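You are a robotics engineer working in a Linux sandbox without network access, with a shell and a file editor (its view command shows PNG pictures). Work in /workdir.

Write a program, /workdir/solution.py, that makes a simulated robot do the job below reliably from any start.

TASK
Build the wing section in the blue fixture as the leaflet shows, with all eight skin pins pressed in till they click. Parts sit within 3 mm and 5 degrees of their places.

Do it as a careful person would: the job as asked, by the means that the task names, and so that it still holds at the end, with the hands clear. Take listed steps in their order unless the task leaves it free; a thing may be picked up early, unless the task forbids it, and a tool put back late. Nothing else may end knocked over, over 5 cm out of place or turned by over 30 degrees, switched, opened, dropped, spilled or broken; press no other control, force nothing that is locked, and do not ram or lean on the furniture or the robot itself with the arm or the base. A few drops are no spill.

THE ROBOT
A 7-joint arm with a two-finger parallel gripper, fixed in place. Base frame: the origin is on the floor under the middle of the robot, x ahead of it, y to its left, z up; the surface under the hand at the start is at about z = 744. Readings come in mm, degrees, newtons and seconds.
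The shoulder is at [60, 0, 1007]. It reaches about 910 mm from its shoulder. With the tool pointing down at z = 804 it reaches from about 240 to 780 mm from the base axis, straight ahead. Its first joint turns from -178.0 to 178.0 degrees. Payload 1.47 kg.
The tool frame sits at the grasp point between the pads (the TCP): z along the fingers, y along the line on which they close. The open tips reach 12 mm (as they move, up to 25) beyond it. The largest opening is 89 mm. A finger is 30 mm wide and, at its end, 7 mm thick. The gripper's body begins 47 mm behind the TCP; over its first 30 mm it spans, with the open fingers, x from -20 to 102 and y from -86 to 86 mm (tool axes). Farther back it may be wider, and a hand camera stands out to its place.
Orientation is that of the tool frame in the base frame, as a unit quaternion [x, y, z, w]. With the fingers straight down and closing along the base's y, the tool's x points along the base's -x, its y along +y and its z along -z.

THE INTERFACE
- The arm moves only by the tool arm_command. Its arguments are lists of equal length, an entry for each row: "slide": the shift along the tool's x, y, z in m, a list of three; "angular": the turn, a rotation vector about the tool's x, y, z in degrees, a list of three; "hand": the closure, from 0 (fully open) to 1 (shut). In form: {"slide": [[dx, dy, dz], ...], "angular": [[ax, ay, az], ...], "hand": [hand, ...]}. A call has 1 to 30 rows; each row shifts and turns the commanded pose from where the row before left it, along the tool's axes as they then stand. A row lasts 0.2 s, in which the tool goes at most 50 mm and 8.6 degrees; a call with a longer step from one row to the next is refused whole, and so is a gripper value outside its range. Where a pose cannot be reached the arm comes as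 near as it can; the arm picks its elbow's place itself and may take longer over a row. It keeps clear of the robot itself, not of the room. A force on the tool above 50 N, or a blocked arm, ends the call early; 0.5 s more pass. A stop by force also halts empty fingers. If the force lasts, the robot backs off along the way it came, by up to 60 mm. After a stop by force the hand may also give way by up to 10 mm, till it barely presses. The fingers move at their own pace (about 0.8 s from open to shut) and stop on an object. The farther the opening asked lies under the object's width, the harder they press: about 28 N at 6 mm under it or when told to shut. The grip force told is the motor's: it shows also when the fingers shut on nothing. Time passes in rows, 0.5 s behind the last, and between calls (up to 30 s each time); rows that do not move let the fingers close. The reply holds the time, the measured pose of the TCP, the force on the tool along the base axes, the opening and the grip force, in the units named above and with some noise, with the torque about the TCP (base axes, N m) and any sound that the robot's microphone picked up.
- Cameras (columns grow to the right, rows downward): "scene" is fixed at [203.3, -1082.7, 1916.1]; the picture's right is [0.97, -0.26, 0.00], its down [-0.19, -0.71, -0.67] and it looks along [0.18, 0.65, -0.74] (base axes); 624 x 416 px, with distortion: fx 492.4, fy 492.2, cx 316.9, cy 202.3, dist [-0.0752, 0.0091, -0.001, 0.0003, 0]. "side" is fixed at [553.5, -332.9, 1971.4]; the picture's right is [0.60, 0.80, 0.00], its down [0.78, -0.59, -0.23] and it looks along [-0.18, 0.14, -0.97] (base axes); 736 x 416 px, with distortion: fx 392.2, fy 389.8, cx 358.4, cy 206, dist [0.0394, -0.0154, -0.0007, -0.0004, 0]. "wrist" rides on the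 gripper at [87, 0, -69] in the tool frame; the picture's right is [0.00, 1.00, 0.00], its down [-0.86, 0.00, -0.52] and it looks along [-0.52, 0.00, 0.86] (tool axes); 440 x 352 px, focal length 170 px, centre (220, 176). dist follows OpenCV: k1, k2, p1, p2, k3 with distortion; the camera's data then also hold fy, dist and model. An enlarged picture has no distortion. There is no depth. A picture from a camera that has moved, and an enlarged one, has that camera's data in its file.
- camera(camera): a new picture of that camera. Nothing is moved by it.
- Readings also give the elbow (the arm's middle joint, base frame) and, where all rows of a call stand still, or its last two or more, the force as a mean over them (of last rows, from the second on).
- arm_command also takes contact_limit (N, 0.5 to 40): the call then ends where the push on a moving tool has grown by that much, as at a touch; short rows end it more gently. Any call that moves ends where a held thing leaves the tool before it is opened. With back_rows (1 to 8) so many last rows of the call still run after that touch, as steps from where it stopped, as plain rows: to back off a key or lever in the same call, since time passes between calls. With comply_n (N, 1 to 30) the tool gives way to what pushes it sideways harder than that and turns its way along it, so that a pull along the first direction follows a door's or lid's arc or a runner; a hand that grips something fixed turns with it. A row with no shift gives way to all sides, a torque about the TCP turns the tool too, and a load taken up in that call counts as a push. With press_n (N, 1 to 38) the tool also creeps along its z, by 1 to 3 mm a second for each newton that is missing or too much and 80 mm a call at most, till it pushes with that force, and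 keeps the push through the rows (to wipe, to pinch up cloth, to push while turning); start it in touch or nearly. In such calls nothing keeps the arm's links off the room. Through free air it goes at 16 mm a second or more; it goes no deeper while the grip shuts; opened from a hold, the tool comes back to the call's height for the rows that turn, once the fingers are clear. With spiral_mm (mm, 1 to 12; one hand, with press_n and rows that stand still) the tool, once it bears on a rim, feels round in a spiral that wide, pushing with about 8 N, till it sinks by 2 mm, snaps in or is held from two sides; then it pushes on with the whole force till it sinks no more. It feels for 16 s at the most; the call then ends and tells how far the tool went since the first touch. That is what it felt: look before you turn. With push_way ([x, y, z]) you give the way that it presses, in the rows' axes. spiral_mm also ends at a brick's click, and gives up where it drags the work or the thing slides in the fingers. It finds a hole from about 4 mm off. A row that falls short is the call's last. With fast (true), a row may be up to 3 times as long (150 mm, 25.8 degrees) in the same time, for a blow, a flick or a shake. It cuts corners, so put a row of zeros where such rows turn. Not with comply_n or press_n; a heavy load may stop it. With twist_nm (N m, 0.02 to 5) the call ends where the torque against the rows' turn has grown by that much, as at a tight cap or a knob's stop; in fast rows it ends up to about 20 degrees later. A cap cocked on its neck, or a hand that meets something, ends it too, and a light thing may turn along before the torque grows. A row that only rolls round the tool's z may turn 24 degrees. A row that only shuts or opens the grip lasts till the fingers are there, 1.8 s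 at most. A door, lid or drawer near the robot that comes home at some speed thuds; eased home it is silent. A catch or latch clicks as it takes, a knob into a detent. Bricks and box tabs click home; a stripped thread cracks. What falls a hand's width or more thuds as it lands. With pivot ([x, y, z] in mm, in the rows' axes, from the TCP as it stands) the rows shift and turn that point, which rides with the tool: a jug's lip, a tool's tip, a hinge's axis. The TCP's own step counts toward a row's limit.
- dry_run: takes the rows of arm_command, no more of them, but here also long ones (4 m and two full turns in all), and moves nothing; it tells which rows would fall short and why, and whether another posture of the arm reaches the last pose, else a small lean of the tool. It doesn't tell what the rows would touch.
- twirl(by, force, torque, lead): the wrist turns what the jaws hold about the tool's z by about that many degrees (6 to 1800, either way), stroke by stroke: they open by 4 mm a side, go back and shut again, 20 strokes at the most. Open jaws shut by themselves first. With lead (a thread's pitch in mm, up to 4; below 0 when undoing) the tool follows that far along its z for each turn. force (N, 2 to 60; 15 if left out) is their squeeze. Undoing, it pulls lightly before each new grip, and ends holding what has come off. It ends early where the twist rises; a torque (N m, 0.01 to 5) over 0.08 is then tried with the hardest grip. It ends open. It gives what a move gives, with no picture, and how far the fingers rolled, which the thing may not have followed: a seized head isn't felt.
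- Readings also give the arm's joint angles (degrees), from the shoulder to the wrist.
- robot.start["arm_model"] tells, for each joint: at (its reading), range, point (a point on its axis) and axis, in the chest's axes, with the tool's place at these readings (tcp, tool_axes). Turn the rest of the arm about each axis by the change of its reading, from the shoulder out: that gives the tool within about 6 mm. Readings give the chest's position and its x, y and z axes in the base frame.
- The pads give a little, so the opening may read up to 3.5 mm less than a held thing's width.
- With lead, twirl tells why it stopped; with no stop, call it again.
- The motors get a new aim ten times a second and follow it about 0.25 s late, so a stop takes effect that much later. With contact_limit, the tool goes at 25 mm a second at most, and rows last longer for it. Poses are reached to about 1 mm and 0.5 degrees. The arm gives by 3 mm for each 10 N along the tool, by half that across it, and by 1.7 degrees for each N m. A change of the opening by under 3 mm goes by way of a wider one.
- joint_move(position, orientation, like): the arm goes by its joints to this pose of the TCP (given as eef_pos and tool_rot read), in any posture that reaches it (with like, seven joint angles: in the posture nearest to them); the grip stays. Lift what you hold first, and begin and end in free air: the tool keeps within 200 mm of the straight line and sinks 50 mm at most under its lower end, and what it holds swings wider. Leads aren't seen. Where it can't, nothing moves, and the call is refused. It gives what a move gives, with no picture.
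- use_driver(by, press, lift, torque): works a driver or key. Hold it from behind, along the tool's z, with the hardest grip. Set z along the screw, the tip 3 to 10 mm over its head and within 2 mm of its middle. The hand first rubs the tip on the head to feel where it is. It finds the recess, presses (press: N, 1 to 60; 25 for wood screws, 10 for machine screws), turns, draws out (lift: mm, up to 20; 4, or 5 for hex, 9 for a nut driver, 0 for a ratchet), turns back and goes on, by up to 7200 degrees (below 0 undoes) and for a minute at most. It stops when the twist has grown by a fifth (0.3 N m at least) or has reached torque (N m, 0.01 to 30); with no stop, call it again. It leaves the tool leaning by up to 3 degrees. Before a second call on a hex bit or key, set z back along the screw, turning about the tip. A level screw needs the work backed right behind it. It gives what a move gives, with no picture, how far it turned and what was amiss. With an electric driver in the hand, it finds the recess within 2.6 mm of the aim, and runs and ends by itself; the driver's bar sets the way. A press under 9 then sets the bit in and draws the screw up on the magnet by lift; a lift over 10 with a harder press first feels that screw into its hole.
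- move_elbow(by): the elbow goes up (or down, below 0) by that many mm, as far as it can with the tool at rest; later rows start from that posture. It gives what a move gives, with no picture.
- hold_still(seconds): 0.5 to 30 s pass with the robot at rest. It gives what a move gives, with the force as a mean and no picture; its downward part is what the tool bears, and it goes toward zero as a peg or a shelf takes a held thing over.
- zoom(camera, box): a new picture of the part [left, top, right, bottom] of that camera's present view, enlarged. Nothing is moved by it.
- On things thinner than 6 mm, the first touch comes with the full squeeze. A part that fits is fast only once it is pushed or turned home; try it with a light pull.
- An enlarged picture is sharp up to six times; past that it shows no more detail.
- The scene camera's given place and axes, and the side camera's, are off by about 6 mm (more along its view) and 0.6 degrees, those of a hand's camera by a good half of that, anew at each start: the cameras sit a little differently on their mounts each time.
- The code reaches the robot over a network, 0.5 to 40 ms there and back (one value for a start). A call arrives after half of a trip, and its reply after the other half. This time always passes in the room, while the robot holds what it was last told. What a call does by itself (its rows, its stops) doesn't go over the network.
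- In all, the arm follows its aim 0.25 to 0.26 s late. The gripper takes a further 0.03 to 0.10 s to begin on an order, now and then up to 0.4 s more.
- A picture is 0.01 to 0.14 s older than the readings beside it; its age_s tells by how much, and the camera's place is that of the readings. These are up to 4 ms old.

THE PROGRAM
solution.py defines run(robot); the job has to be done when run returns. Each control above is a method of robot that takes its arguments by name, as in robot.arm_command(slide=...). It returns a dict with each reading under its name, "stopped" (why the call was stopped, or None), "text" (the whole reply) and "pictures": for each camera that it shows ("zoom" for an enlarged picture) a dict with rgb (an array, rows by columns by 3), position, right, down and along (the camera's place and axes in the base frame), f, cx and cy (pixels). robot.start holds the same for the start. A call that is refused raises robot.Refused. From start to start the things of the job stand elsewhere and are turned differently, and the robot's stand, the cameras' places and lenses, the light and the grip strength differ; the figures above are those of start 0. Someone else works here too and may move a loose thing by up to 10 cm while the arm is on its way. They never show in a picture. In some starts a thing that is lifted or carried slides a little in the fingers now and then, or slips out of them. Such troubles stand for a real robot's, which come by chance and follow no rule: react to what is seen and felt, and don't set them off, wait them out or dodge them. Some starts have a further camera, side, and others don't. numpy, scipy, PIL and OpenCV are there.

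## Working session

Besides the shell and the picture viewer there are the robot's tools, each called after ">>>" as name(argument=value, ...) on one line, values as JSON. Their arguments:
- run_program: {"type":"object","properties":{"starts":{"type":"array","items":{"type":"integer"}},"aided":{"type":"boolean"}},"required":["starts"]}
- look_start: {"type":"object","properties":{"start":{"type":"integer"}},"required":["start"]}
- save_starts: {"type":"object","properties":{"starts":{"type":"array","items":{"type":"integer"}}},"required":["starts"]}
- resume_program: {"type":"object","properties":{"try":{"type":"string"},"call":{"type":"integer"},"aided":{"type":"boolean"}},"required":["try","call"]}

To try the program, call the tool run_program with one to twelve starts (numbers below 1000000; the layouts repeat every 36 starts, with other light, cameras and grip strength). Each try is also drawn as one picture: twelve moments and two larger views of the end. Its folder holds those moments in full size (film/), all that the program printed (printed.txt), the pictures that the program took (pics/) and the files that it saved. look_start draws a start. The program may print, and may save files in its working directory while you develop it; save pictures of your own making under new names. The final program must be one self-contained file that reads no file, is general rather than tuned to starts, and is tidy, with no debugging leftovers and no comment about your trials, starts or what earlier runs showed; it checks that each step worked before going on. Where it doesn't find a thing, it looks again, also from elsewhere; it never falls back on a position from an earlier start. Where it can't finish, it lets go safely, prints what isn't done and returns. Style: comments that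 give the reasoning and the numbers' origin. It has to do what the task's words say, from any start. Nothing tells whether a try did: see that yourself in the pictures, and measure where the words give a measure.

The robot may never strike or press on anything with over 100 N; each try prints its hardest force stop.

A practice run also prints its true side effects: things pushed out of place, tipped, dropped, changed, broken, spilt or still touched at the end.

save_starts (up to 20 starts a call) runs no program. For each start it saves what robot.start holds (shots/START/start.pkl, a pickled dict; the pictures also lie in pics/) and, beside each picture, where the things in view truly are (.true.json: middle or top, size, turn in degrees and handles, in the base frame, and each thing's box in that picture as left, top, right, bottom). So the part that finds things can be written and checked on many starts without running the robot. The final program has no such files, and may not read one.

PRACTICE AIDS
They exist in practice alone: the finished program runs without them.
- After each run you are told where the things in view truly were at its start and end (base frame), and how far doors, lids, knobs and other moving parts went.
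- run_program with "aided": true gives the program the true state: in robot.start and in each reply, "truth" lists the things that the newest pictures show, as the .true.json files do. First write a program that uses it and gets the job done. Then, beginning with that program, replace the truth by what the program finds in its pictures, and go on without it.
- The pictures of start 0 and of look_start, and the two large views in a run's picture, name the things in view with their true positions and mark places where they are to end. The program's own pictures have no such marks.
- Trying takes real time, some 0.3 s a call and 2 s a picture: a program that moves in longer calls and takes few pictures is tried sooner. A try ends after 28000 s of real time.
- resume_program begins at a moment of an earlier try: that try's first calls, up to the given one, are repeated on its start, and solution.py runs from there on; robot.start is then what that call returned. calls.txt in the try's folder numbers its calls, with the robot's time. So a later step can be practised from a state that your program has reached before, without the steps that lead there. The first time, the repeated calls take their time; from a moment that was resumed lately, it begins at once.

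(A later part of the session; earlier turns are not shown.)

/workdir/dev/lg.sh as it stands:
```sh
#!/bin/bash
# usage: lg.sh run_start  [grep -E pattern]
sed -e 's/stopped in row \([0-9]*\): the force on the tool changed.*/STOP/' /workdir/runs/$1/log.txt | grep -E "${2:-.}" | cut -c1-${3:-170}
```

>>> run_program(starts=[36,37,38,39,40,41,42,43,44,45,46,47], aided=true)

```text
start 36: the program ran to its end; ended at 353 s after 240 calls; force stops 0; side effects: none; picture: runs/012_start36/film.png
truly, at the start (base frame, mm): wing rib middle [402.0, 238.0, 773.0], turned -90.0 degrees; wing rib middle [402.0, 204.0, 773.0], turned -90.0 degrees; wing rib middle [402.0, 170.0, 773.0], turned -90.0 degrees; wing rib middle [402.0, 136.0, 773.0], turned -90.0 degrees; wing rib middle [402.0, 102.0, 773.0], turned -90.0 degrees; wing spar middle [416.0, -267.0, 758.0], turned -4.0 degrees; stringer middle [349.0, 287.0, 746.0], turned 4.0 degrees; wing spar middle [413.0, -314.0, 758.0], turned 0.0 degrees; stringer middle [516.0, 391.0, 746.0], turned 27.0 degrees; skin panel middle [615.0, -452.0, 754.0], turned 1.0 degrees; skin pin middle [274.0, -552.0, 771.0], turned 0.0 degrees; skin pin middle [310.0, -552.0, 771.0], turned 0.0 degrees; skin pin middle [346.0, -552.0, 771.0], turned 0.0 degrees; skin pin middle [382.0, -552.0, 771.0], turned 0.0 degrees; skin pin middle [418.0, -552.0, 771.0], turned 0.0 degrees; skin pin middle [454.0, -552.0, 771.0], turned 0.0 degrees
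truly, at the end (base frame, mm): wing rib middle [412.0, -191.0, 777.0], turned -90.0 degrees; wing rib middle [413.0, -47.0, 777.0], turned -90.0 degrees; wing rib middle [413.0, -143.0, 777.0], turned -90.0 degrees; wing rib middle [413.0, -95.0, 777.0], turned -90.0 degrees; wing rib middle [413.0, 1.0, 777.0], turned -90.0 degrees; wing spar middle [416.0, -267.0, 758.0], turned -4.0 degrees; stringer middle [349.0, 287.0, 746.0], turned 4.0 degrees; wing spar middle [413.0, -314.0, 758.0], turned 0.0 degrees; stringer middle [516.0, 391.0, 746.0], turned 27.0 degrees; skin panel middle [615.0, -452.0, 754.0], turned 1.0 degrees; skin pin middle [274.0, -552.0, 771.0], turned 0.0 degrees; skin pin middle [310.0, -552.0, 771.0], turned 0.0 degrees; skin pin middle [346.0, -552.0, 771.0], turned 0.0 degrees; skin pin middle [382.0, -552.0, 771.0], turned 0.0 degrees; skin pin middle [418.0, -552.0, 771.0], turned 0.0 degrees; skin pin middle [454.0, -552.0, 771.0], turned 0.0 degrees
Trying again: the rib slipped out of the fingers
Trying again: the rib slipped out of the fingers
Not in place: 2 x spar, 2 x stringer, 1 x skin, 8 x pin

start 37: the program ran to its end; ended at 237 s after 166 calls; force stops 0; side effects: none; picture: runs/012_start37/film.png
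truly, at the start (base frame, mm): wing rib middle [116.0, 594.0, 773.0], turned -45.0 degrees; wing rib middle [140.0, 570.0, 773.0], turned -45.0 degrees; wing rib middle [165.0, 546.0, 773.0], turned -45.0 degrees; wing rib middle [189.0, 522.0, 773.0], turned -45.0 degrees; wing rib middle [213.0, 498.0, 773.0], turned -45.0 degrees; wing spar middle [512.0, 272.0, 758.0], turned 52.0 degrees; stringer middle [117.0, 669.0, 746.0], turned 52.0 degrees; wing spar middle [338.0, 175.0, 758.0], turned -40.0 degrees; stringer middle [39.0, 710.0, 746.0], turned 47.0 degrees; skin panel middle [607.0, 149.0, 754.0], turned 44.0 degrees; skin pin middle [584.0, -55.0, 771.0], turned 45.0 degrees; skin pin middle [610.0, -30.0, 771.0], turned 45.0 degrees; skin pin middle [635.0, -4.0, 771.0], turned 45.0 degrees; skin pin middle [660.0, 21.0, 771.0], turned 45.0 degrees; skin pin middle [686.0, 47.0, 771.0], turned 45.0 degrees; skin pin middle [711.0, 72.0, 771.0], turned 45.0 degrees
truly, at the end (base frame, mm): wing rib middle [291.0, 434.0, 777.0], turned -45.0 degrees; wing rib middle [426.0, 298.0, 777.0], turned -45.0 degrees; wing rib middle [324.0, 400.0, 777.0], turned -45.0 degrees; wing rib middle [392.0, 332.0, 777.0], turned -45.0 degrees; wing rib middle [358.0, 366.0, 777.0], turned -45.0 degrees; wing spar middle [512.0, 272.0, 758.0], turned 52.0 degrees; stringer middle [117.0, 669.0, 746.0], turned 52.0 degrees; wing spar middle [338.0, 175.0, 758.0], turned -40.0 degrees; stringer middle [39.0, 710.0, 746.0], turned 47.0 degrees; skin panel middle [607.0, 149.0, 754.0], turned 44.0 degrees; skin pin middle [584.0, -55.0, 771.0], turned 45.0 degrees; skin pin middle [610.0, -30.0, 771.0], turned 45.0 degrees; skin pin middle [635.0, -4.0, 771.0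], turned 45.0 degrees; skin pin middle [660.0, 21.0, 771.0], turned 45.0 degrees; skin pin middle [686.0, 47.0, 771.0], turned 45.0 degrees; skin pin middle [711.0, 72.0, 771.0], turned 45.0 degrees
Trying again: the rib slipped out of the fingers
Not in place: 2 x spar, 2 x stringer, 1 x skin, 8 x pin

start 38: the program ran to its end; ended at 312 s after 207 calls; force stops 0; side effects: none; picture: runs/012_start38/film.png
truly, at the start (base frame, mm): wing rib middle [452.0, 388.0, 773.0], turned -90.0 degrees; wing rib middle [452.0, 354.0, 773.0], turned -90.0 degrees; wing rib middle [452.0, 320.0, 773.0], turned -90.0 degrees; wing rib middle [452.0, 286.0, 773.0], turned -90.0 degrees; wing rib middle [452.0, 252.0, 773.0], turned -90.0 degrees; wing spar middle [396.0, -119.0, 758.0], turned -4.0 degrees; stringer middle [469.0, 547.0, 746.0], turned 162.0 degrees; wing spar middle [434.0, -170.0, 758.0], turned 2.0 degrees; stringer middle [535.0, 447.0, 746.0], turned -8.0 degrees; skin panel middle [440.0, -278.0, 754.0], turned -1.0 degrees; skin pin middle [324.0, -402.0, 771.0], turned 0.0 degrees; skin pin middle [360.0, -402.0, 771.0], turned 0.0 degrees; skin pin middle [396.0, -402.0, 771.0], turned 0.0 degrees; skin pin middle [432.0, -402.0, 771.0], turned 0.0 degrees; skin pin middle [468.0, -402.0, 771.0], turned 0.0 degrees; skin pin middle [504.0, -402.0, 771.0], turned 0.0 degrees
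truly, at the end (base frame, mm): wing rib middle [515.0, 142.0, 795.0], turned -89.0 degrees; wing rib middle [463.0, 103.0, 777.0], turned -90.0 degrees; wing rib middle [463.0, 7.0, 777.0], turned -90.0 degrees; wing rib middle [478.0, 139.0, 767.0], turned 107.0 degrees; wing rib middle [463.0, 55.0, 777.0], turned -90.0 degrees; wing spar middle [396.0, -119.0, 758.0], turned -4.0 degrees; stringer middle [469.0, 547.0, 746.0], turned 162.0 degrees; wing spar middle [434.0, -170.0, 758.0], turned 2.0 degrees; stringer middle [535.0, 447.0, 746.0], turned -8.0 degrees; skin panel middle [440.0, -278.0, 754.0], turned -1.0 degrees; skin pin middle [324.0, -402.0, 771.0], turned 0.0 degrees; skin pin middle [360.0, -402.0, 771.0], turned 0.0 degrees; skin pin middle [396.0, -402.0, 771.0], turned 0.0 degrees; skin pin middle [432.0, -402.0, 771.0], turned 0.0 degrees; skin pin middle [468.0, -402.0, 771.0], turned 0.0 degrees; skin pin middle [504.0, -402.0, 771.0], turned 0.0 degrees
Trying again: the rib slipped out of the fingers
Trying again: the rib slipped out of the fingers
Stopping: a rib has gone astray and can't be found
Not in place: 2 x rib, 2 x spar, 2 x stringer, 1 x skin, 8 x pin

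start 39: the program ran to its end; ended at 228 s after 157 calls; force stops 0; side effects: none; picture: runs/012_start39/film.png
truly, at the start (base frame, mm): wing rib middle [402.0, 338.0, 773.0], turned -90.0 degrees; wing rib middle [402.0, 304.0, 773.0], turned -90.0 degrees; wing rib middle [402.0, 270.0, 773.0], turned -90.0 degrees; wing rib middle [402.0, 236.0, 773.0], turned -90.0 degrees; wing rib middle [402.0, 202.0, 773.0], turned -90.0 degrees; wing spar middle [441.0, -195.0, 758.0], turned 0.0 degrees; stringer middle [376.0, 483.0, 746.0], turned -11.0 degrees; wing spar middle [400.0, -229.0, 758.0], turned 0.0 degrees; stringer middle [524.0, 386.0, 746.0], turned 0.0 degrees; skin panel middle [492.0, -345.0, 754.0], turned -174.0 degrees; skin pin middle [274.0, -452.0, 771.0], turned 0.0 degrees; skin pin middle [310.0, -452.0, 771.0], turned 0.0 degrees; skin pin middle [346.0, -452.0, 771.0], turned 0.0 degrees; skin pin middle [382.0, -452.0, 771.0], turned 0.0 degrees; skin pin middle [418.0, -452.0, 771.0], turned 0.0 degrees; skin pin middle [454.0, -452.0, 771.0], turned 0.0 degrees
truly, at the end (base frame, mm): wing rib middle [413.0, 53.0, 777.0], turned -90.0 degrees; wing rib middle [412.0, -43.0, 777.0], turned -90.0 degrees; wing rib middle [450.0, 82.0, 767.0], turned -108.0 degrees; wing rib middle [412.0, 5.0, 777.0], turned -90.0 degrees; wing rib middle [405.0, 190.0, 765.0], turned 90.0 degrees; wing spar middle [441.0, -195.0, 758.0], turned 0.0 degrees; stringer middle [376.0, 483.0, 746.0], turned -11.0 degrees; wing spar middle [400.0, -229.0, 758.0], turned 0.0 degrees; stringer middle [524.0, 386.0, 746.0], turned 0.0 degrees; skin panel middle [492.0, -345.0, 754.0], turned -174.0 degrees; skin pin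 middle [274.0, -452.0, 771.0], turned 0.0 degrees; skin pin middle [310.0, -452.0, 771.0], turned 0.0 degrees; skin pin middle [346.0, -452.0, 771.0], turned 0.0 degrees; skin pin middle [382.0, -452.0, 771.0], turned 0.0 degrees; skin pin middle [418.0, -452.0, 771.0], turned 0.0 degrees; skin pin middle [454.0, -452.0, 771.0], turned 0.0 degrees
Trying again: the rib slipped out of the fingers
Trying again: the rib slipped out of the fingers
Stopping: there is no way to take the next rib
Not in place: 2 x rib, 2 x spar, 2 x stringer, 1 x skin, 8 x pin

start 40: the program ran to its end; ended at 301 s after 224 calls; force stops 0; side effects: none; picture: runs/012_start40/film.png
truly, at the start (base frame, mm): wing rib middle [116.0, 665.0, 773.0], turned -45.0 degrees; wing rib middle [140.0, 641.0, 773.0], turned -45.0 degrees; wing rib middle [165.0, 617.0, 773.0], turned -45.0 degrees; wing rib middle [189.0, 593.0, 773.0], turned -45.0 degrees; wing rib middle [213.0, 569.0, 773.0], turned -45.0 degrees; wing spar middle [494.0, 324.0, 758.0], turned 42.0 degrees; stringer middle [-2.0, 748.0, 746.0], turned -129.0 degrees; wing spar middle [484.0, 235.0, 758.0], turned 38.0 degrees; stringer middle [37.0, 685.0, 746.0], turned 32.0 degrees; skin panel middle [578.0, 159.0, 754.0], turned 47.0 degrees; skin pin middle [584.0, 15.0, 771.0], turned 45.0 degrees; skin pin middle [610.0, 41.0, 771.0], turned 45.0 degrees; skin pin middle [635.0, 66.0, 771.0], turned 45.0 degrees; skin pin middle [660.0, 92.0, 771.0], turned 45.0 degrees; skin pin middle [686.0, 117.0, 771.0], turned 45.0 degrees; skin pin middle [711.0, 143.0, 771.0], turned 45.0 degrees
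truly, at the end (base frame, mm): wing rib middle [291.0, 505.0, 777.0], turned -45.0 degrees; wing rib middle [427.0, 369.0, 777.0], turned -45.0 degrees; wing rib middle [325.0, 471.0, 777.0], turned -45.0 degrees; wing rib middle [393.0, 402.0, 777.0], turned -45.0 degrees; wing rib middle [359.0, 437.0, 777.0], turned -45.0 degrees; wing spar middle [494.0, 324.0, 758.0], turned 42.0 degrees; stringer middle [-2.0, 748.0, 746.0], turned -129.0 degrees; wing spar middle [484.0, 235.0, 758.0], turned 38.0 degrees; stringer middle [37.0, 685.0, 746.0], turned 32.0 degrees; skin panel middle [578.0, 159.0, 754.0], turned 47.0 degrees; skin pin middle [584.0, 15.0, 771.0], turned 45.0 degrees; skin pin middle [610.0, 41.0, 771.0], turned 45.0 degrees; skin pin middle [635.0, 66.0, 771.0], turned 45.0 degrees; skin pin middle [660.0, 92.0, 771.0], turned 45.0 degrees; skin pin middle [686.0, 117.0, 771.0], turned 45.0 degrees; skin pin middle [711.0, 143.0, 771.0], turned 45.0 degrees
Trying again: the rib slipped out of the fingers
Trying again: the rib slipped out of the fingers
Not in place: 2 x spar, 2 x stringer, 1 x skin, 8 x pin

start 41: the program ran to its end; ended at 5043 s after 2913 calls; force stops 0; side effects: none; picture: runs/012_start41/film.png
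truly, at the start (base frame, mm): wing rib middle [552.0, 388.0, 773.0], turned -90.0 degrees; wing rib middle [552.0, 354.0, 773.0], turned -90.0 degrees; wing rib middle [552.0, 320.0, 773.0], turned -90.0 degrees; wing rib middle [552.0, 286.0, 773.0], turned -90.0 degrees; wing rib middle [552.0, 252.0, 773.0], turned -90.0 degrees; wing spar middle [570.0, -141.0, 758.0], turned 0.0 degrees; stringer middle [548.0, 421.0, 746.0], turned 2.0 degrees; wing spar middle [494.0, -191.0, 758.0], turned -174.0 degrees; stringer middle [688.0, 507.0, 746.0], turned 176.0 degrees; skin panel middle [523.0, -304.0, 754.0], turned -1.0 degrees; skin pin middle [424.0, -402.0, 771.0], turned 0.0 degrees; skin pin middle [460.0, -402.0, 771.0], turned 0.0 degrees; skin pin middle [496.0, -402.0, 771.0], turned 0.0 degrees; skin pin middle [532.0, -402.0, 771.0], turned 0.0 degrees; skin pin middle [568.0, -402.0, 771.0], turned 0.0 degrees; skin pin middle [604.0, -402.0, 771.0], turned 0.0 degrees
truly, at the end (base frame, mm): wing rib middle [562.0, -41.0, 777.0], turned -90.0 degrees; wing rib middle [554.0, 388.0, 765.0], turned 96.0 degrees; wing rib middle [563.0, 103.0, 777.0], turned -90.0 degrees; wing rib middle [562.0, 7.0, 777.0], turned -90.0 degrees; wing rib middle [562.0, 55.0, 777.0], turned -90.0 degrees; wing spar middle [570.0, -141.0, 758.0], turned 0.0 degrees; stringer middle [548.0, 421.0, 746.0], turned 2.0 degrees; wing spar middle [494.0, -191.0, 758.0], turned -174.0 degrees; stringer middle [688.0, 507.0, 746.0], turned 176.0 degrees; skin panel middle [523.0, -304.0, 754.0], turned -1.0 degrees; skin pin middle [424.0, -402.0, 771.0], turned 0.0 degrees; skin pin middle [460.0, -402.0, 771.0], turned 0.0 degrees; skin pin middle [496.0, -402.0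, 771.0], turned 0.0 degrees; skin pin middle [532.0, -402.0, 771.0], turned 0.0 degrees; skin pin middle [568.0, -402.0, 771.0], turned 0.0 degrees; skin pin middle [604.0, -402.0, 771.0], turned 0.0 degrees
Trying again: the rib slipped out of the fingers
Trying again: the rib slipped out of the fingers
Trying again: the rib slipped out of the fingers
Trying again: stopped on the way: the held thing left the tool; the commanded pose is now the measured one
Stopping: the work makes no headway
Not in place: 1 x rib, 2 x spar, 2 x stringer, 1 x skin, 8 x pin

start 42: the program ran to its end; ended at 287 s after 197 calls; force stops 0; side effects: none; picture: runs/012_start42/film.png
truly, at the start (base frame, mm): wing rib middle [502.0, 388.0, 773.0], turned -90.0 degrees; wing rib middle [502.0, 354.0, 773.0], turned -90.0 degrees; wing rib middle [502.0, 320.0, 773.0], turned -90.0 degrees; wing rib middle [502.0, 286.0, 773.0], turned -90.0 degrees; wing rib middle [502.0, 252.0, 773.0], turned -90.0 degrees; wing spar middle [448.0, -126.0, 758.0], turned -173.0 degrees; stringer middle [590.0, 430.0, 746.0], turned -1.0 degrees; wing spar middle [657.0, -46.0, 758.0], turned 88.0 degrees; stringer middle [513.0, 548.0, 746.0], turned 159.0 degrees; skin panel middle [496.0, -288.0, 754.0], turned -178.0 degrees; skin pin middle [374.0, -402.0, 771.0], turned 0.0 degrees; skin pin middle [410.0, -402.0, 771.0], turned 0.0 degrees; skin pin middle [446.0, -402.0, 771.0], turned 0.0 degrees; skin pin middle [482.0, -402.0, 771.0], turned 0.0 degrees; skin pin middle [518.0, -402.0, 771.0], turned 0.0 degrees; skin pin middle [554.0, -402.0, 771.0], turned 0.0 degrees
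truly, at the end (base frame, mm): wing rib middle [512.0, 151.0, 777.0], turned -90.0 degrees; wing rib middle [512.0, -41.0, 777.0], turned -90.0 degrees; wing rib middle [512.0, 103.0, 777.0], turned -90.0 degrees; wing rib middle [512.0, 7.0, 777.0], turned -90.0 degrees; wing rib middle [512.0, 55.0, 777.0], turned -90.0 degrees; wing spar middle [448.0, -126.0, 758.0], turned -173.0 degrees; stringer middle [590.0, 430.0, 746.0], turned -1.0 degrees; wing spar middle [657.0, -46.0, 758.0], turned 88.0 degrees; stringer middle [513.0, 548.0, 746.0], turned 159.0 degrees; skin panel middle [496.0, -288.0, 754.0], turned -178.0 degrees; skin pin middle [374.0, -402.0, 771.0], turned 0.0 degrees; skin pin middle [410.0, -402.0, 771.0], turned 0.0 degrees; skin pin middle [446.0, -402.0, 771.0], turned 0.0 degrees; skin pin middle [482.0, -402.0, 771.0], turned 0.0 degrees; skin pin middle [518.0, -402.0, 771.0], turned 0.0 degrees; skin pin middle [554.0, -402.0, 771.0], turned 0.0 degrees
Trying again: the rib slipped out of the fingers
Trying again: the rib slipped out of the fingers
Not in place: 2 x spar, 2 x stringer, 1 x skin, 8 x pin

start 43: the program ran to its end; ended at 276 s after 198 calls; force stops 0; side effects: none; picture: runs/012_start43/film.png
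truly, at the start (base frame, mm): wing rib middle [452.0, 388.0, 773.0], turned -90.0 degrees; wing rib middle [452.0, 354.0, 773.0], turned -90.0 degrees; wing rib middle [452.0, 320.0, 773.0], turned -90.0 degrees; wing rib middle [452.0, 286.0, 773.0], turned -90.0 degrees; wing rib middle [452.0, 252.0, 773.0], turned -90.0 degrees; wing spar middle [422.0, -127.0, 758.0], turned 7.0 degrees; stringer middle [443.0, 466.0, 746.0], turned 180.0 degrees; wing spar middle [453.0, -177.0, 758.0], turned 0.0 degrees; stringer middle [407.0, 545.0, 746.0], turned -172.0 degrees; skin panel middle [581.0, -277.0, 754.0], turned -177.0 degrees; skin pin middle [324.0, -402.0, 771.0], turned 0.0 degrees; skin pin middle [360.0, -402.0, 771.0], turned 0.0 degrees; skin pin middle [396.0, -402.0, 771.0], turned 0.0 degrees; skin pin middle [432.0, -402.0, 771.0], turned 0.0 degrees; skin pin middle [468.0, -402.0, 771.0], turned 0.0 degrees; skin pin middle [504.0, -402.0, 771.0], turned 0.0 degrees
truly, at the end (base frame, mm): wing rib middle [462.0, 151.0, 777.0], turned -90.0 degrees; wing rib middle [463.0, -41.0, 777.0], turned -90.0 degrees; wing rib middle [462.0, 103.0, 777.0], turned -90.0 degrees; wing rib middle [463.0, 7.0, 777.0], turned -90.0 degrees; wing rib middle [463.0, 55.0, 777.0], turned -90.0 degrees; wing spar middle [422.0, -127.0, 758.0], turned 7.0 degrees; stringer middle [443.0, 466.0, 746.0], turned 180.0 degrees; wing spar middle [453.0, -177.0, 758.0], turned 0.0 degrees; stringer middle [407.0, 545.0, 746.0], turned -172.0 degrees; skin panel middle [581.0, -277.0, 754.0], turned -177.0 degrees; skin pin middle [324.0, -402.0, 771.0], turned 0.0 degrees; skin pin middle [360.0, -402.0, 771.0], turned 0.0 degrees; skin pin middle [396.0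, -402.0, 771.0], turned 0.0 degrees; skin pin middle [432.0, -402.0, 771.0], turned 0.0 degrees; skin pin middle [468.0, -402.0, 771.0], turned 0.0 degrees; skin pin middle [504.0, -402.0, 771.0], turned 0.0 degrees
Trying again: the rib slipped out of the fingers
Trying again: the rib slipped out of the fingers
Not in place: 2 x spar, 2 x stringer, 1 x skin, 8 x pin

start 44: the program ran to its end; ended at 441 s after 327 calls; force stops 0; side effects: none; picture: runs/012_start44/film.png
truly, at the start (base frame, mm): wing rib middle [402.0, 288.0, 773.0], turned -90.0 degrees; wing rib middle [402.0, 254.0, 773.0], turned -90.0 degrees; wing rib middle [402.0, 220.0, 773.0], turned -90.0 degrees; wing rib middle [402.0, 186.0, 773.0], turned -90.0 degrees; wing rib middle [402.0, 152.0, 773.0], turned -90.0 degrees; wing spar middle [444.0, -225.0, 758.0], turned -4.0 degrees; stringer middle [577.0, 332.0, 746.0], turned -3.0 degrees; wing spar middle [719.0, -468.0, 758.0], turned -88.0 degrees; stringer middle [391.0, 445.0, 746.0], turned 13.0 degrees; skin panel middle [389.0, -353.0, 754.0], turned -5.0 degrees; skin pin middle [274.0, -502.0, 771.0], turned 0.0 degrees; skin pin middle [310.0, -502.0, 771.0], turned 0.0 degrees; skin pin middle [346.0, -502.0, 771.0], turned 0.0 degrees; skin pin middle [382.0, -502.0, 771.0], turned 0.0 degrees; skin pin middle [418.0, -502.0, 771.0], turned 0.0 degrees; skin pin middle [454.0, -502.0, 771.0], turned 0.0 degrees
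truly, at the end (base frame, mm): wing rib middle [413.0, 51.0, 777.0], turned -90.0 degrees; wing rib middle [412.0, -141.0, 777.0], turned -90.0 degrees; wing rib middle [413.0, 3.0, 777.0], turned -90.0 degrees; wing rib middle [413.0, -93.0, 777.0], turned -90.0 degrees; wing rib middle [413.0, -45.0, 777.0], turned -90.0 degrees; wing spar middle [444.0, -225.0, 758.0], turned -4.0 degrees; stringer middle [577.0, 332.0, 746.0], turned -3.0 degrees; wing spar middle [719.0, -468.0, 758.0], turned -88.0 degrees; stringer middle [391.0, 445.0, 746.0], turned 13.0 degrees; skin panel middle [389.0, -353.0, 754.0], turned -5.0 degrees; skin pin middle [274.0, -502.0, 771.0], turned 0.0 degrees; skin pin middle [310.0, -502.0, 771.0], turned 0.0 degrees; skin pin middle [346.0, -502.0, 771.0], turned 0.0 degrees; skin pin middle [382.0, -502.0, 771.0], turned 0.0 degrees; skin pin middle [418.0, -502.0, 771.0], turned 0.0 degrees; skin pin middle [454.0, -502.0, 771.0], turned 0.0 degrees
Trying again: the rib slipped out of the fingers
Trying again: the rib does not lie between the fingers as planned
Trying again: the rib slipped out of the fingers
Trying again: the rib slipped out of the fingers
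Not in place: 2 x spar, 2 x stringer, 1 x skin, 8 x pin

start 45: the program ran to its end; ended at 301 s after 200 calls; force stops 0; side effects: none; picture: runs/012_start45/film.png
truly, at the start (base frame, mm): wing rib middle [452.0, 388.0, 773.0], turned -90.0 degrees; wing rib middle [452.0, 354.0, 773.0], turned -90.0 degrees; wing rib middle [452.0, 320.0, 773.0], turned -90.0 degrees; wing rib middle [452.0, 286.0, 773.0], turned -90.0 degrees; wing rib middle [452.0, 252.0, 773.0], turned -90.0 degrees; wing spar middle [463.0, -116.0, 758.0], turned 3.0 degrees; stringer middle [454.0, 539.0, 746.0], turned 2.0 degrees; wing spar middle [504.0, -166.0, 758.0], turned -1.0 degrees; stringer middle [465.0, 467.0, 746.0], turned -15.0 degrees; skin panel middle [482.0, -292.0, 754.0], turned 5.0 degrees; skin pin middle [324.0, -402.0, 771.0], turned 0.0 degrees; skin pin middle [360.0, -402.0, 771.0], turned 0.0 degrees; skin pin middle [396.0, -402.0, 771.0], turned 0.0 degrees; skin pin middle [432.0, -402.0, 771.0], turned 0.0 degrees; skin pin middle [468.0, -402.0, 771.0], turned 0.0 degrees; skin pin middle [504.0, -402.0, 771.0], turned 0.0 degrees
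truly, at the end (base frame, mm): wing rib middle [462.0, 151.0, 777.0], turned -90.0 degrees; wing rib middle [463.0, -41.0, 777.0], turned -90.0 degrees; wing rib middle [463.0, 103.0, 777.0], turned -90.0 degrees; wing rib middle [463.0, 7.0, 777.0], turned -90.0 degrees; wing rib middle [462.0, 55.0, 777.0], turned -90.0 degrees; wing spar middle [463.0, -116.0, 758.0], turned 3.0 degrees; stringer middle [454.0, 539.0, 746.0], turned 2.0 degrees; wing spar middle [504.0, -166.0, 758.0], turned -1.0 degrees; stringer middle [465.0, 467.0, 746.0], turned -15.0 degrees; skin panel middle [482.0, -292.0, 754.0], turned 5.0 degrees; skin pin middle [324.0, -402.0, 771.0], turned 0.0 degrees; skin pin middle [360.0, -402.0, 771.0], turned 0.0 degrees; skin pin middle [396.0, -402.0, 771.0], turned 0.0 degrees; skin pin middle [432.0, -402.0, 771.0], turned 0.0 degrees; skin pin middle [468.0, -402.0, 771.0], turned 0.0 degrees; skin pin middle [504.0, -402.0, 771.0], turned 0.0 degrees
Trying again: the rib slipped out of the fingers
Trying again: the rib slipped out of the fingers
Not in place: 2 x spar, 2 x stringer, 1 x skin, 8 x pin

start 46: the program ran to its end; ended at 320 s after 202 calls; force stops 0; side effects: none; picture: runs/012_start46/film.png
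truly, at the start (base frame, mm): wing rib middle [452.0, 438.0, 773.0], turned -90.0 degrees; wing rib middle [452.0, 404.0, 773.0], turned -90.0 degrees; wing rib middle [452.0, 370.0, 773.0], turned -90.0 degrees; wing rib middle [452.0, 336.0, 773.0], turned -90.0 degrees; wing rib middle [452.0, 302.0, 773.0], turned -90.0 degrees; wing spar middle [423.0, -96.0, 758.0], turned 1.0 degrees; stringer middle [487.0, 521.0, 746.0], turned 3.0 degrees; wing spar middle [600.0, 15.0, 758.0], turned -91.0 degrees; stringer middle [476.0, 635.0, 746.0], turned -174.0 degrees; skin panel middle [422.0, -242.0, 754.0], turned -1.0 degrees; skin pin middle [324.0, -352.0, 771.0], turned 0.0 degrees; skin pin middle [360.0, -352.0, 771.0], turned 0.0 degrees; skin pin middle [396.0, -352.0, 771.0], turned 0.0 degrees; skin pin middle [432.0, -352.0, 771.0], turned 0.0 degrees; skin pin middle [468.0, -352.0, 771.0], turned 0.0 degrees; skin pin middle [504.0, -352.0, 771.0], turned 0.0 degrees
truly, at the end (base frame, mm): wing rib middle [462.0, 9.0, 777.0], turned -90.0 degrees; wing rib middle [462.0, 153.0, 777.0], turned -90.0 degrees; wing rib middle [463.0, 57.0, 777.0], turned -90.0 degrees; wing rib middle [558.0, 593.0, 743.0], turned 120.0 degrees; wing rib middle [462.0, 105.0, 777.0], turned -90.0 degrees; wing spar middle [423.0, -96.0, 758.0], turned 1.0 degrees; stringer middle [487.0, 521.0, 746.0], turned 3.0 degrees; wing spar middle [600.0, 15.0, 758.0], turned -91.0 degrees; stringer middle [476.0, 635.0, 746.0], turned -174.0 degrees; skin panel middle [422.0, -242.0, 754.0], turned -1.0 degrees; skin pin middle [324.0, -352.0, 771.0], turned 0.0 degrees; skin pin middle [360.0, -352.0, 771.0], turned 0.0 degrees; skin pin middle [396.0, -352.0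, 771.0], turned 0.0 degrees; skin pin middle [504.0, -352.0, 771.0], turned 0.0 degrees; skin pin middle [540.0, -352.0, 771.0], turned 0.0 degrees; skin pin middle [576.0, -352.0, 771.0], turned 0.0 degrees
Trying again: the rib slipped out of the fingers
Trying again: the rib slipped out of the fingers
Stopping: there is no way to take the next rib
Not in place: 1 x rib, 2 x spar, 2 x stringer, 1 x skin, 8 x pin

start 47: the program ran to its end; ended at 200 s after 127 calls; force stops 0; side effects: none; picture: runs/012_start47/film.png
truly, at the start (base frame, mm): wing rib middle [187.0, 524.0, 773.0], turned -45.0 degrees; wing rib middle [211.0, 500.0, 773.0], turned -45.0 degrees; wing rib middle [235.0, 475.0, 773.0], turned -45.0 degrees; wing rib middle [259.0, 451.0, 773.0], turned -45.0 degrees; wing rib middle [283.0, 427.0, 773.0], turned -45.0 degrees; wing spar middle [563.0, 181.0, 758.0], turned 51.0 degrees; stringer middle [84.0, 606.0, 746.0], turned -135.0 degrees; wing spar middle [558.0, 98.0, 758.0], turned 43.0 degrees; stringer middle [202.0, 655.0, 746.0], turned 52.0 degrees; skin panel middle [664.0, 47.0, 754.0], turned 41.0 degrees; skin pin middle [655.0, -126.0, 771.0], turned 45.0 degrees; skin pin middle [680.0, -101.0, 771.0], turned 45.0 degrees; skin pin middle [706.0, -75.0, 771.0], turned 45.0 degrees; skin pin middle [731.0, -50.0, 771.0], turned 45.0 degrees; skin pin middle [757.0, -24.0, 771.0], turned 45.0 degrees; skin pin middle [782.0, 1.0, 771.0], turned 45.0 degrees
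truly, at the end (base frame, mm): wing rib middle [187.0, 524.0, 773.0], turned -45.0 degrees; wing rib middle [211.0, 500.0, 773.0], turned -45.0 degrees; wing rib middle [464.0, 261.0, 777.0], turned -45.0 degrees; wing rib middle [379.0, 358.0, 767.0], turned -147.0 degrees; wing rib middle [430.0, 295.0, 777.0], turned -45.0 degrees; wing spar middle [563.0, 181.0, 758.0], turned 51.0 degrees; stringer middle [84.0, 606.0, 746.0], turned -135.0 degrees; wing spar middle [558.0, 98.0, 758.0], turned 43.0 degrees; stringer middle [202.0, 655.0, 746.0], turned 52.0 degrees; skin panel middle [664.0, 47.0, 754.0], turned 41.0 degrees; skin pin middle [655.0, -126.0, 771.0], turned 45.0 degrees; skin pin middle [680.0, -101.0, 771.0], turned 45.0 degrees; skin pin middle [706.0, -75.0, 771.0], turned 45.0 degrees; skin pin middle [731.0, -50.0, 771.0], turned 45.0 degrees; skin pin middle [757.0, -24.0, 771.0], turned 45.0 degrees; skin pin middle [782.0, 1.0, 771.0], turned 45.0 degrees
Trying again: the rib slipped out of the fingers
Trying again: the rib slipped out of the fingers
Stopping: there is no way to take the next rib
Not in place: 3 x rib, 2 x spar, 2 x stringer, 1 x skin, 8 x pin
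```

```bash
cd /workdir; for s in 38 39 46 47; do echo == $s; dev/lg.sh 012_start$s "DROP|hunt|plan|ASIDE|SETBACK|blob" 140 | awk '/DROP rib/{f=1} f' | head -24; done; echo == 41;  dev/lg.sh 012_start41 "DROP|hunt|plan|ASIDE|SETBACK|grasped" 150 | awk '/DROP rib/{f=1} f' | head -30
```

```text
== 38
80.7 DROP rib travel 17. 115. 87  
83.4 SETBACK the rib slipped out of the fingers
97.9  blob 9964 17. 105. 15  0.07 -1. -0. 0.89
97.9  blob 9964 17. 105. 15  0.07 -1. -0. 0.89
97.9  blob 9964 17. 105. 15  0.08 -1. -0. 0.72
112.4  blob 8837 17. 105. 16  0.07 -1. -0.01 0.91
112.4  blob 8837 17. 105. 16  0.07 -1. -0.01 0.91
112.4  blob 8837 17. 105. 16  0.07 -1. -0.01 0.91
112.4 hunt rib 16.83 104.65 15.71 0.07 -1. -0.01 0.91
112.4 plan rib -10. 265. -4  grip 25. 0. 49  z 0. -0. -1  w 6 roll 0 slant 0 open 20 cost 0.20
141.4 plan rib -10. 299. -4  grip 25. 0. 49  z 0. -0. -1  w 6 roll 0 slant 0 open 20 cost 0.21
196.7 plan rib -10. 333. -4  grip 25. 0. 49  z 0. -0. -1  w 6 roll 0 slant 0 open 20 cost 0.22
211.3 DROP rib travel 50. 90. 91  
213.9 SETBACK the rib slipped out of the fingers
229.1  blob 451 89. 89. 43  0.7 -0.05 0.71 0.43
229.1  blob 451 94. 89. 28  0.55 -0.04 0.84 0.47
229.1  blob 451 128. 86. 77  -0.73 0.08 -0.68 0.41
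229.1  blob 309 -5. 108. 1  -0.36 -0.41 0.84 0.58
229.1  blob 309 -16. 95. -6  -0.38 0.06 0.92 0.57
229.1  blob 309 -37. 122. 1  -0.17 -0.91 0.37 0.45
229.1  blob 123 311. -31. 1  -0.83 -0.42 0.37 0.45
229.1  blob 123 312. -45. 5  -0.91 -0.31 0.26 0.37
229.1  blob 123 309. -40. 56  -0.86 0.24 -0.45 0.21
248.6  blob 446 124. 87. 73  -0.65 0.09 -0.75 0.43
== 39
52.6 DROP rib lift -10. 198. 85  
54.7 SETBACK the rib slipped out of the fingers
69.4  blob 14678 -11. 208. 13  0.16 -0.99 0. 0.88
69.4  blob 14678 -11. 208. 13  0.16 -0.99 0. 0.88
69.4  blob 14678 -11. 208. 13  0.17 -0.99 0. 0.71
83.9  blob 13113 -11. 208. 13  0.16 -0.99 0. 0.86
83.9  blob 13113 -11. 208. 13  0.16 -0.99 0. 0.86
83.9  blob 13113 -11. 208. 13  0.16 -0.99 0. 0.69
83.9 hunt rib -11.31 208.43 12.85 0.16 -0.99 0. 0.86
83.9 plan rib -10. 231. -4  grip 25. 0. 49  z 0. -0. -1  w 6 roll 0 slant 0 open 20 cost 0.18
110.8 plan rib -10. 265. -4  grip 25. 0. 49  z 0. -0. -1  w 6 roll 0 slant 0 open 20 cost 0.19
125.9 DROP rib travel 28. 98. 88  
128.8 SETBACK the rib slipped out of the fingers
142.9  blob 9696 35. 103. 15  0.05 -1. 0. 0.88
142.9  blob 9696 35. 103. 15  0.05 -1. 0. 0.88
142.9  blob 9696 35. 103. 15  0.05 -1. -0. 0.73
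157.9  blob 8736 35. 103. 15  0.05 -1. -0. 0.89
157.9  blob 8736 35. 103. 15  0.05 -1. -0. 0.89
157.9  blob 8736 35. 103. 15  0.05 -1. -0. 0.89
157.9 hunt rib 35.28 103.17 15.25 0.05 -1. -0. 0.89
157.9 plan rib -10. 299. -4  grip 25. 0. 49  z 0. -0. -1  w 6 roll 0 slant 0 open 20 cost 0.21
186.3 plan rib -10. 333. -4  grip 25. 0. 49  z 0. -0. -1  w 6 roll 0 slant 0 open 20 cost 0.23
== 46
52.7 DROP rib travel 8. 84. 88  
54.9 SETBACK the rib slipped out of the fingers
70.4  blob 3889 5. 84. 12  0. 0. 1  0.88
70.4  blob 3889 5. 84. 12  0. 0. 1  0.88
70.4  blob 3889 5. 84. 12  0. 0. 1  0.88
86.0  blob 3551 5. 84. 12  0. 0. 1  0.89
86.0  blob 3551 5. 84. 12  0. 0. 1  0.89
86.0  blob 3551 5. 84. 12  0. 0. 1  0.89
86.0 hunt rib 4.71 83.96 12.25 0. 0. 1  0.89
86.0 plan rib 5. 84. 12  grip 25. 0. 49  z 0. -0. -1  w 6 roll 0 slant 0 open 20 cost -19.87
111.7 plan rib -10. 231. -4  grip 25. 0. 49  z 0. -0. -1  w 6 roll 0 slant 0 open 20 cost 0.21
124.6 DROP rib travel 16. 119. 89  
126.5 SETBACK the rib slipped out of the fingers
141.3  blob 10272 3. 106. 15  0.18 -0.98 0.01 0.88
141.3  blob 10272 3. 106. 15  0.18 -0.98 0.01 0.88
141.3  blob 10272 3. 106. 15  0.18 -0.98 0.01 0.88
156.4  blob 9061 3. 106. 15  0.18 -0.98 0. 0.89
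156.4  blob 9061 3. 106. 15  0.18 -0.98 0. 0.89
156.4  blob 9061 3. 106. 15  0.18 -0.98 -0. 0.88
156.4 hunt rib 2.98 105.88 15.39 0.18 -0.98 0. 0.89
156.4 plan rib -10. 265. -4  grip 25. 0. 49  z 0. -0. -1  w 6 roll 0 slant 0 open 20 cost 0.22
185.1 ASIDE rib 3. 106. 15  grip -0. 29. 50  z 0. -0.8 -0.6 w 27.20 roll 0 slant 40 open 32 cost -1.11 carry 90. 510. -9  
227.1  blob 8298 91. 510. 1  0.18 -0.96 -0.22 0.60
227.1  blob 8298 91. 511. -9  0.18 -0.98 -0.01 0.86
== 47
51.9 DROP rib lift -9. 196. 87  
54.1 SETBACK the rib slipped out of the fingers
69.0  blob 4544 -7. 197. -4  -0. 0. 1  0.82
69.0  blob 4544 -7. 197. -4  -0. 0. 1  0.82
69.0  blob 4544 -7. 197. -4  -0. 0. 1  0.82
69.0  blob 320 -17. 239. 83  0.02 0.47 0.88 0.37
69.0  blob 320 16. 231. 60  0.02 0.31 0.95 0.42
69.0  blob 320 33. 238. 102  -0.48 0.15 -0.86 0.38
69.0  blob 144 228. 108. 78  0.41 0.62 -0.66 0.22
69.0  blob 144 242. 70. 27  -0.55 -0.62 0.57 0.23
69.0  blob 144 270. 116. 64  -0.73 -0.51 0.46 0.27
86.9  blob 4184 -7. 197. -4  0. 0. 1  0.85
86.9  blob 4184 -7. 197. -4  0. 0. 1  0.85
86.9  blob 4184 19. 197. 45  -0. 0. -1  0.55
86.9  blob 523 -12. 252. 67  0.3 0.2 0.93 0.41
86.9  blob 523 -28. 238. 78  0.07 0.37 0.93 0.36
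86.9  blob 523 -14. 234. 72  0.09 0.4 0.91 0.37
86.9  blob 309 -15. 276. 7  -0.49 -0.04 0.87 0.43
86.9  blob 309 -33. 292. 42  0.49 -0.04 -0.87 0.40
86.9  blob 309 -31. 291. 38  0.51 -0.02 -0.86 0.41
86.9 hunt rib -6.84 197.13 -4.37 0. 0. 1  0.85
86.9 plan rib -7. 197. -4  grip 25. 0. 49  z 0. -0. -1  w 6 roll 0 slant 0 open 20 cost 0.10
118.4 plan rib -10. 231. -4  grip 25. 0. 49  z 0. -0. -1  w 6 roll 0 slant 0 open 20 cost 0.11
132.7 DROP rib travel 14. 43. 85  
== 41
50.9 DROP rib lift -9. 197. 84  
53.5 SETBACK the rib slipped out of the fingers
88.5 hunt rib -7.34 197.19 -4.08 0. -0. 1  0.80
88.5 plan rib -7. 197. -4  grip 25. 0. 49  z 0. -0. -1  w 6 roll 0 slant 0 open 20 cost 0.16
103.1 grasped 6.20 1.3 0.5 -0.8 -0.01 0. 1.34 0. -0.08 0. 
117.0 plan rib -11. 231. -6  grip 25. 0. 49  z 0. -0. -1  w 6 roll 0 slant 0 open 20 cost 0.17
125.8 grasped 5.90 0.7 2. -0.2 0.8 0. -0.01 -0. 0.05 0. 
141.0 plan rib -10. 265. -6  grip 25. 0. 49  z 0. -0. -1  w 6 roll 0 slant 0 open 20 cost 0.18
150.2 grasped 6.20 0.6 0.5 0.1 0.29 0. 0.21 -0. -0.06 -0. 
166.1 plan rib -10. 299. -6  grip 25. 0. 49  z 0. -0. -1  w 6 roll 0 slant 0 open 20 cost 0.20
175.7 grasped 6.10 1.9 0.7 2.1 -0.94 0. 1.06 0. -0.06 -0. 
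178.3 DROP rib lift -11. 298. 86  
180.4 SETBACK the rib slipped out of the fingers
212.7 hunt rib -9.54 288.3 10.89 -0.04 0.76 0.65 0.83
212.7 ASIDE rib -10. 288. 11  grip 0. -21. 25  z 0. 1. -0  w 50 roll 0 slant 40 open 64 cost -14.78 carry -8. 257. 11  
237.7 grasped 49.90 -0.3 -0.1 5.6 0.73 -0. 0.7 -0. -0.03 -0. 
279.7 hunt rib -8.19 256.48 13.3 0. 1. -0.01 0.80
279.7 plan rib -10. 333. -6  grip 25. 0. 49  z 0. -0. -1  w 6 roll 0 slant 0 open 20 cost 0.21
291.0 grasped 6.00 -0.9 0.4 1.3 0.21 -0. -0.44 -0. -0.17 0. 
306.8 ASIDE rib -8. 256. 13  grip 0. -21. 25  z 0. 1. -0  w 50 roll 0 slant 0 open 64 cost -19.77 carry -8. 307. 11  
323.8 grasped 50.00 0.1 0.7 -1.5 0.18 -0. 0.9 -0. 0.15 -0. 
364.7 hunt rib -7.84 308.08 12.31 0. 1. 0.01 0.81
364.7 ASIDE rib -8. 308. 12  grip 0. -21. 25  z 0. 1. -0  w 50 roll 0 slant 0 open 64 cost -19.75 carry -8. 307. 11  
381.2 grasped 49.90 -0.3 0.3 0.3 0.52 -0. 0.16 -0. 0.1 -0. 
418.8 hunt rib -7.96 308.57 12.62 0. 1. 0.01 0.80
418.8 ASIDE rib -8. 309. 13  grip 0. -21. 25  z 0. 1. -0  w 50 roll 0 slant 1 open 64 cost -19.73 carry -8. 307. 11  
435.5 grasped 50.10 0.1 0. 0.5 -0.94 -0. 0.56 -0. -0.2 0. 
474.8 hunt rib -7.75 308.3 11.73 -0. 1. 0.02 0.75
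474.8 ASIDE rib -8. 308. 12  grip 0. -21. 25  z 0. 1. -0  w 50 roll 0 slant 1 open 64 cost -19.63 carry -8. 307. 11  
489.8 grasped 49.90 0.3 -0.2 0.4 0.28 -0. 0.01 -0. 0.06 0. 
```

```bash
cd /workdir; for s in 36 37 40 42 43 44 45; do echo == $s; dev/lg.sh 012_start$s "DROP r|hunt|plan.*cost -|ASIDE|SETBACK.*(not|met|shut)" 140 ; done; ls runs/012_start38 runs/012_start38/film
```

```text
== 36
53.8 DROP rib travel 8. 45. 86  
85.5 hunt rib 18.42 51.86 15.63 -0.1 1. -0.01 0.90
101.3 DROP rib travel 6. 175. 86  
133.1 hunt rib 8.72 176.16 -12. 0. -0. 1  0.87
133.1 plan rib 9. 176. -12  grip 25. 0. 49  z 0. -0. -1  w 6 roll 0 slant 0 open 16 cost -19.44
191.6 ASIDE rib 18. 52. 16  grip 0. -21. 25  z 0. 1. -0  w 50 roll 0 slant 0 open 57 cost -18.41 carry 227. 382. -9  
249.6 hunt rib 228.27 382.24 -9.05 -1. -0.1 -0. 0.83
304.9 plan rib 228. 382. -9  grip 0. -24. 57  z -0. 0.5 -0.9 w 27.20 roll 0 slant 60 open 32 cost -1.88
== 37
156.9 DROP rib travel 11. 189. 87  
192.3 hunt rib 9.19 190.35 9.68 0. 0. 1  0.80
192.3 plan rib 9. 190. 10  grip 25. 0. 49  z 0. -0. -1  w 6 roll 0 slant 0 open 20 cost -19.87
== 40
50.0 DROP rib lift -11. 196. 84  
83.8 hunt rib -8.38 191.5 10.89 -0.49 0.5 0.71 0.88
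83.8 plan rib -8. 192. 11  grip 0. -24. 57  z -0. 0.5 -0.9 w 27.20 roll 0 slant 15 open 32 cost -7.02
150.6 DROP rib travel 7. 190. 88  
184.5 hunt rib -7.99 230.82 -3.8 -0. 0. 1  0.88
== 42
54.0 DROP rib travel 2. 19. 86  
86.1 hunt rib 6.3 19.24 12.02 0. -0. 1  0.89
86.1 plan rib 6. 19. 12  grip 25. 0. 49  z 0. -0. -1  w 6 roll 0 slant 0 open 20 cost -19.94
123.5 DROP rib lift -10. 231. 85  
160.2 hunt rib -12.06 231.1 -4.06 0. 0. 1  0.85
== 43
80.1 DROP rib travel 11. -7. 87  
111.7 hunt rib 11.9 -10.09 12.26 -0. -0. 1  0.91
111.7 plan rib 12. -10. 12  grip 25. 0. 64  z 0. -0. -1  w 6 roll 0 slant 0 open 20 cost -16.98
150.6 DROP rib travel 2. 212. 86  
183.2 hunt rib 2.01 212.61 9.95 -0. 0. 1  0.89
183.2 plan rib 2. 213. 10  grip 25. 0. 49  z 0. -0. -1  w 6 roll 0 slant 0 open 20 cost -19.82
== 44
58.3 DROP rib travel 4. 141. 87  
88.7 hunt rib 3.09 161.71 53.07 -0.05 -1. 0. 0.89
88.7 plan rib 3. 162. 53  grip 25. 0. 51  z 0. -0. -1  w 6 roll 30 slant 60 open 69 cost -6.44
109.8 SETBACK the rib does not lie between the fingers as planned
136.5 hunt rib -4.57 161.14 53. 0.24 -0.97 -0. 0.88
136.5 plan rib -5. 161. 53  grip 25. 0. 56  z 0. -0. -1  w 6 roll 30 slant 60 open 69 cost -5.76
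224.0 hunt rib 5.82 0.01 6.22 0.05 -0. 1. 0.88
224.0 plan rib 6. 0. 6  grip 25. 0. 49  z 0. -0. -1  w 6 roll 0 slant 3 open 20 cost -19.60
339.7 DROP rib travel 39. 166. 85  
372.1 hunt rib 40.15 165.08 -12. 0. 0. 1  0.83
372.1 plan rib 40. 165. -12  grip 25. 0. 49  z 0. -0. -1  w 6 roll 0 slant 0 open 20 cost -19.91
== 45
84.2 DROP rib travel 11. -6. 87  
117.8 hunt rib 10.45 -8.34 15.48 -0.01 -1. -0.01 0.84
117.8 plan rib 10. -8. 15  grip -0. 26. 54  z 0. -0.6 -0.8 w 27.20 roll 0 slant 51 open 32 cost -1.72
168.0 DROP rib travel 8. 172. 88  
205.8 hunt rib 16.31 171.3 -12. -0. 0. 1  0.79
205.8 plan rib 16. 171. -12  grip 45. 0. 49  z 0. -0. -1  w 6 roll 0 slant 0 open 20 cost -18.87
runs/012_start38:
calls.txt
film
film.png
log.txt
pics
printed.txt
solution.py
views.pkl

runs/012_start38/film:
00_0s.png
01_20s.png
02_52s.png
03_70s.png
04_90s.png
05_112s.png
06_134s.png
07_160s.png
08_190s.png
09_226s.png
10_275s.png
11_312s.png
```

```bash
cd /workdir; dev/lg.sh 012_start41 "." 200 | grep -B7 -A1 -E "SETBACK" | tail -22; echo; dev/lg.sh 012_start44 "." 220 | awk '$1>136 && $1<195'; grep -c . runs/012_start41/calls.txt; grep -l "left the tool" runs/*/log.txt; for f in runs/012*/log.txt; do grep -h " hold " $f | awk -v f=$f '{ if ($3*$3+$5*$5>9 || $7*$7>9) print f,$0}'; done | head -20
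```

```text
180.4 SETBACK the rib slipped out of the fingers
196.8  blob 11514 -9. 288. 11  -0.04 0.77 0.64 0.87
--
1182.9  truth-est 1.57 -0.2 0.08 94.00 90
1182.9 ASIDE rib -8. 308. 13  grip 0. -21. 25  z 0. 1. -0  w 50 roll 0 slant 1 open 64 cost -19.71 carry -8. 307. 11  
1191.3 hover rib -0.17 0.07 -0. -0.07 0.01 0. 0.91
1191.3  truth-est 1.74 -0.3 0.08 94.00 90
1197.0 grasped 50.00 0.1 0.1 -0.9 0.25 0. -0.38 -0. -0.1 -0. 
1197.0 hold 0.37 0.55 0.13 -0.05 0.04 -0.02 0.90
1197.0  truth-est 1.08 -0.03 0.14 35.00 90
1198.5 SETBACK the rib slipped out of the fingers
1215.8  blob 11874 -8. 307. 13  -0. 1. 0  0.86
--
3666.3 hover rib 0. -0.15 -0.19 0.06 0.01 0.07 0.91
3666.3  truth-est 1.48 -1.07 0.63 94.00 90
3671.9 grasped 50.10 0.4 -0.6 1.3 0.25 -0. -0.41 -0. 0.03 -0. 
3671.9 hold 0.22 0.61 -1.24 -0.04 0.22 0.12 0.88
3671.9  truth-est 1.12 -0.23 0.87 18.00 90
3674.4  TEXT 'heard: thud' 
3675.6  TEXT 'stopped: the held thing left the tool; the commanded pose is now the measured one' 
3675.6 SETBACK stopped on the way: the held thing left the tool; the commanded pose is now the measured one
3692.4  blob 11922 -1. 292. 12  -0.17 0.99 0.02 0.86

136.5  blob 11895 -5. 161. 53  0.24 -0.97 -0. 0.88
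136.5  blob 11895 -5. 161. 53  0.24 -0.97 -0. 0.72
136.5  blob 11895 -5. 161. 53  0.24 -0.97 -0. 0.88
136.5 hunt rib -4.57 161.14 53. 0.24 -0.97 -0. 0.88
136.5  truth-est 0.88 0.46 -0.09 -102.00 90
136.5 plan rib -5. 161. 53  grip 25. 0. 56  z 0. -0. -1  w 6 roll 30 slant 60 open 69 cost -5.76
144.5 hover rib -0.31 0.31 -0.63 -0.08 0.16 -0.13 0.93
144.5  truth-est 1.12 0.15 0.58 -102.00 90
154.4 grasped 6.00 0.3 -0.7 -0.3 -0.49 0. 0.18 -0. -0.1 -0. 
154.4 hold 0.47 -0.24 0.38 0. -0.26 -0.08 0.62
154.4  truth-est -1.59 -0.6 -5.8 -76.00 62
156.7 route 2 21.88
159.7  scanned -12.5 0.2 5.25 -0.02 -6.4 0.17 0.53 0.71
159.7 hold -12.99 0.2 4.33 -0.02 -7.57 0.08 0.71
159.7  truth-est 13.63 -0.26 -1.7 -90.00 19
163.5 hold 1.63 -0.03 0.25 -0.01 1.97 -0.02 0.81
163.5  truth-est 13.95 -0.34 -2.52 -90.00 3
163.5 in 0, 0 3.94 0.14 6.92 -0.02 -2.28 -0.09 short 0 -0.7 0.5 0.9 True
164.9 hold 0.89 -0.01 1.08 0.01 0.88 0.02 0.80
164.9  truth-est 12.49 -0.48 -1.53 -90.00 3
167.7 hold 1.25 -0.01 -0.83 0. 1.11 0.04 0.82
167.7  truth-est 11.91 -0.52 -2.66 -90.00 3
167.7 in 0, 0 2.81 0.43 7.39 0.12 -1.4 -0.14 short 0 0.4 0.6 0.1 True
169.0 hold 0.5 0.02 -0.44 -0.01 -0.01 -0.04 0.82
169.0  truth-est 10.94 0.21 -2.34 -90.00 3
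171.8 hold -0.01 -0.04 0.09 0.01 1.1 0.03 0.85
171.8  truth-est 11.09 -0.26 -2.89 -90.00 3
171.8 in 1.5, 0 3.39 0.12 7.83 0.01 -1.45 -0.13 short 0 1.2 -0.3 0.6 True
173.3 hold 0.12 0.03 -0.41 0.01 -0.01 0.01 0.81
173.3  truth-est 10.97 -0.29 -3.14 -90.00 3
176.2 hold 0.06 0.02 0.28 0. 0.92 -0.04 0.83
176.2  truth-est 11.26 -0.17 -3.17 -90.00 3
176.2 in -1.5, 0 -0.11 0.02 8.24 0.13 -1.1 0.02 short 0 0. 0.3 0. True
177.7 hold 0.34 -0.05 -0.52 -0.02 0.21 0.04 0.82
177.7  truth-est 10.27 -0.19 -3.2 -90.00 3
180.5 hold -0.08 0.02 0.18 -0.05 0.99 0.06 0.81
180.5  truth-est 10.32 -0.2 -2.73 -90.00 3
180.5 in 0, 1.5 1.19 0.68 8.37 -0.28 -1.49 -0.09 short 0 0.6 -1.9 -2.1 True
181.9 hold 0.27 0.14 -0.37 -0.05 0.03 0.01 0.79
181.9  truth-est 10.52 -0.5 -3.19 -90.00 3
184.6 hold 0.1 -0.16 -0.1 0.07 1.15 -0.11 0.81
184.6  truth-est 10.32 -0.24 -4.17 -90.00 3
184.6 in 0, -1.5 0.85 -0.73 8.91 0.31 -1.18 0.02 short 0 0. 1.8 0.8 True
186.0 hold 0.19 -0.02 -0.11 0.04 0.05 -0.03 0.78
186.0  truth-est 10.01 -0.05 -4.24 -90.00 3
188.7 hold -0.29 0.03 0.39 -0.06 0.71 0.13 0.81
188.7  truth-est 9.87 -0.24 -3.21 -90.00 3
188.7 in 2, 2 2.38 0.66 9.24 -0.4 -0.8 -0.08 short 0 -1.3 -2.7 0.6 True
190.3 hold 0.14 0.1 -0.01 -0.05 0. 0.01 0.77
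190.3  truth-est 10.03 0.12 -2.92 -90.00 3
192.6 hold -0.31 -0.07 0.16 -0.03 0.57 -0.04 0.80
192.6  truth-est 10.43 -1.02 -2.98 -90.00 3
192.6 in -2, -2 -1.57 -2.5 18.3 -0.01 -0.79 0.06 short 0 0.7 1.6 -1. True
194.3 SETBACK the rib slipped out of the fingers
2913
runs/012_start40/log.txt
runs/012_start41/log.txt
runs/012_start37/log.txt 109.1 hold 3.34 0.02 -0.4 -0. -0.37 -0.01 0.77
runs/012_start37/log.txt 212.1 hold 3.26 -0. -1.04 0. -0.49 0.01 0.78
runs/012_start42/log.txt 264.7 hold -2.99 -0.03 -0.5 -0.06 1.67 0.04 0.91
runs/012_start43/log.txt 202.3 hold -2.77 -0.13 -1.31 0. 2.26 -0.02 0.85
runs/012_start44/log.txt 106.9 hold -30.7 -0.09 -1.29 -0. 0.28 -0.03 0.70
runs/012_start44/log.txt 159.7 hold -12.99 0.2 4.33 -0.02 -7.57 0.08 0.71
```

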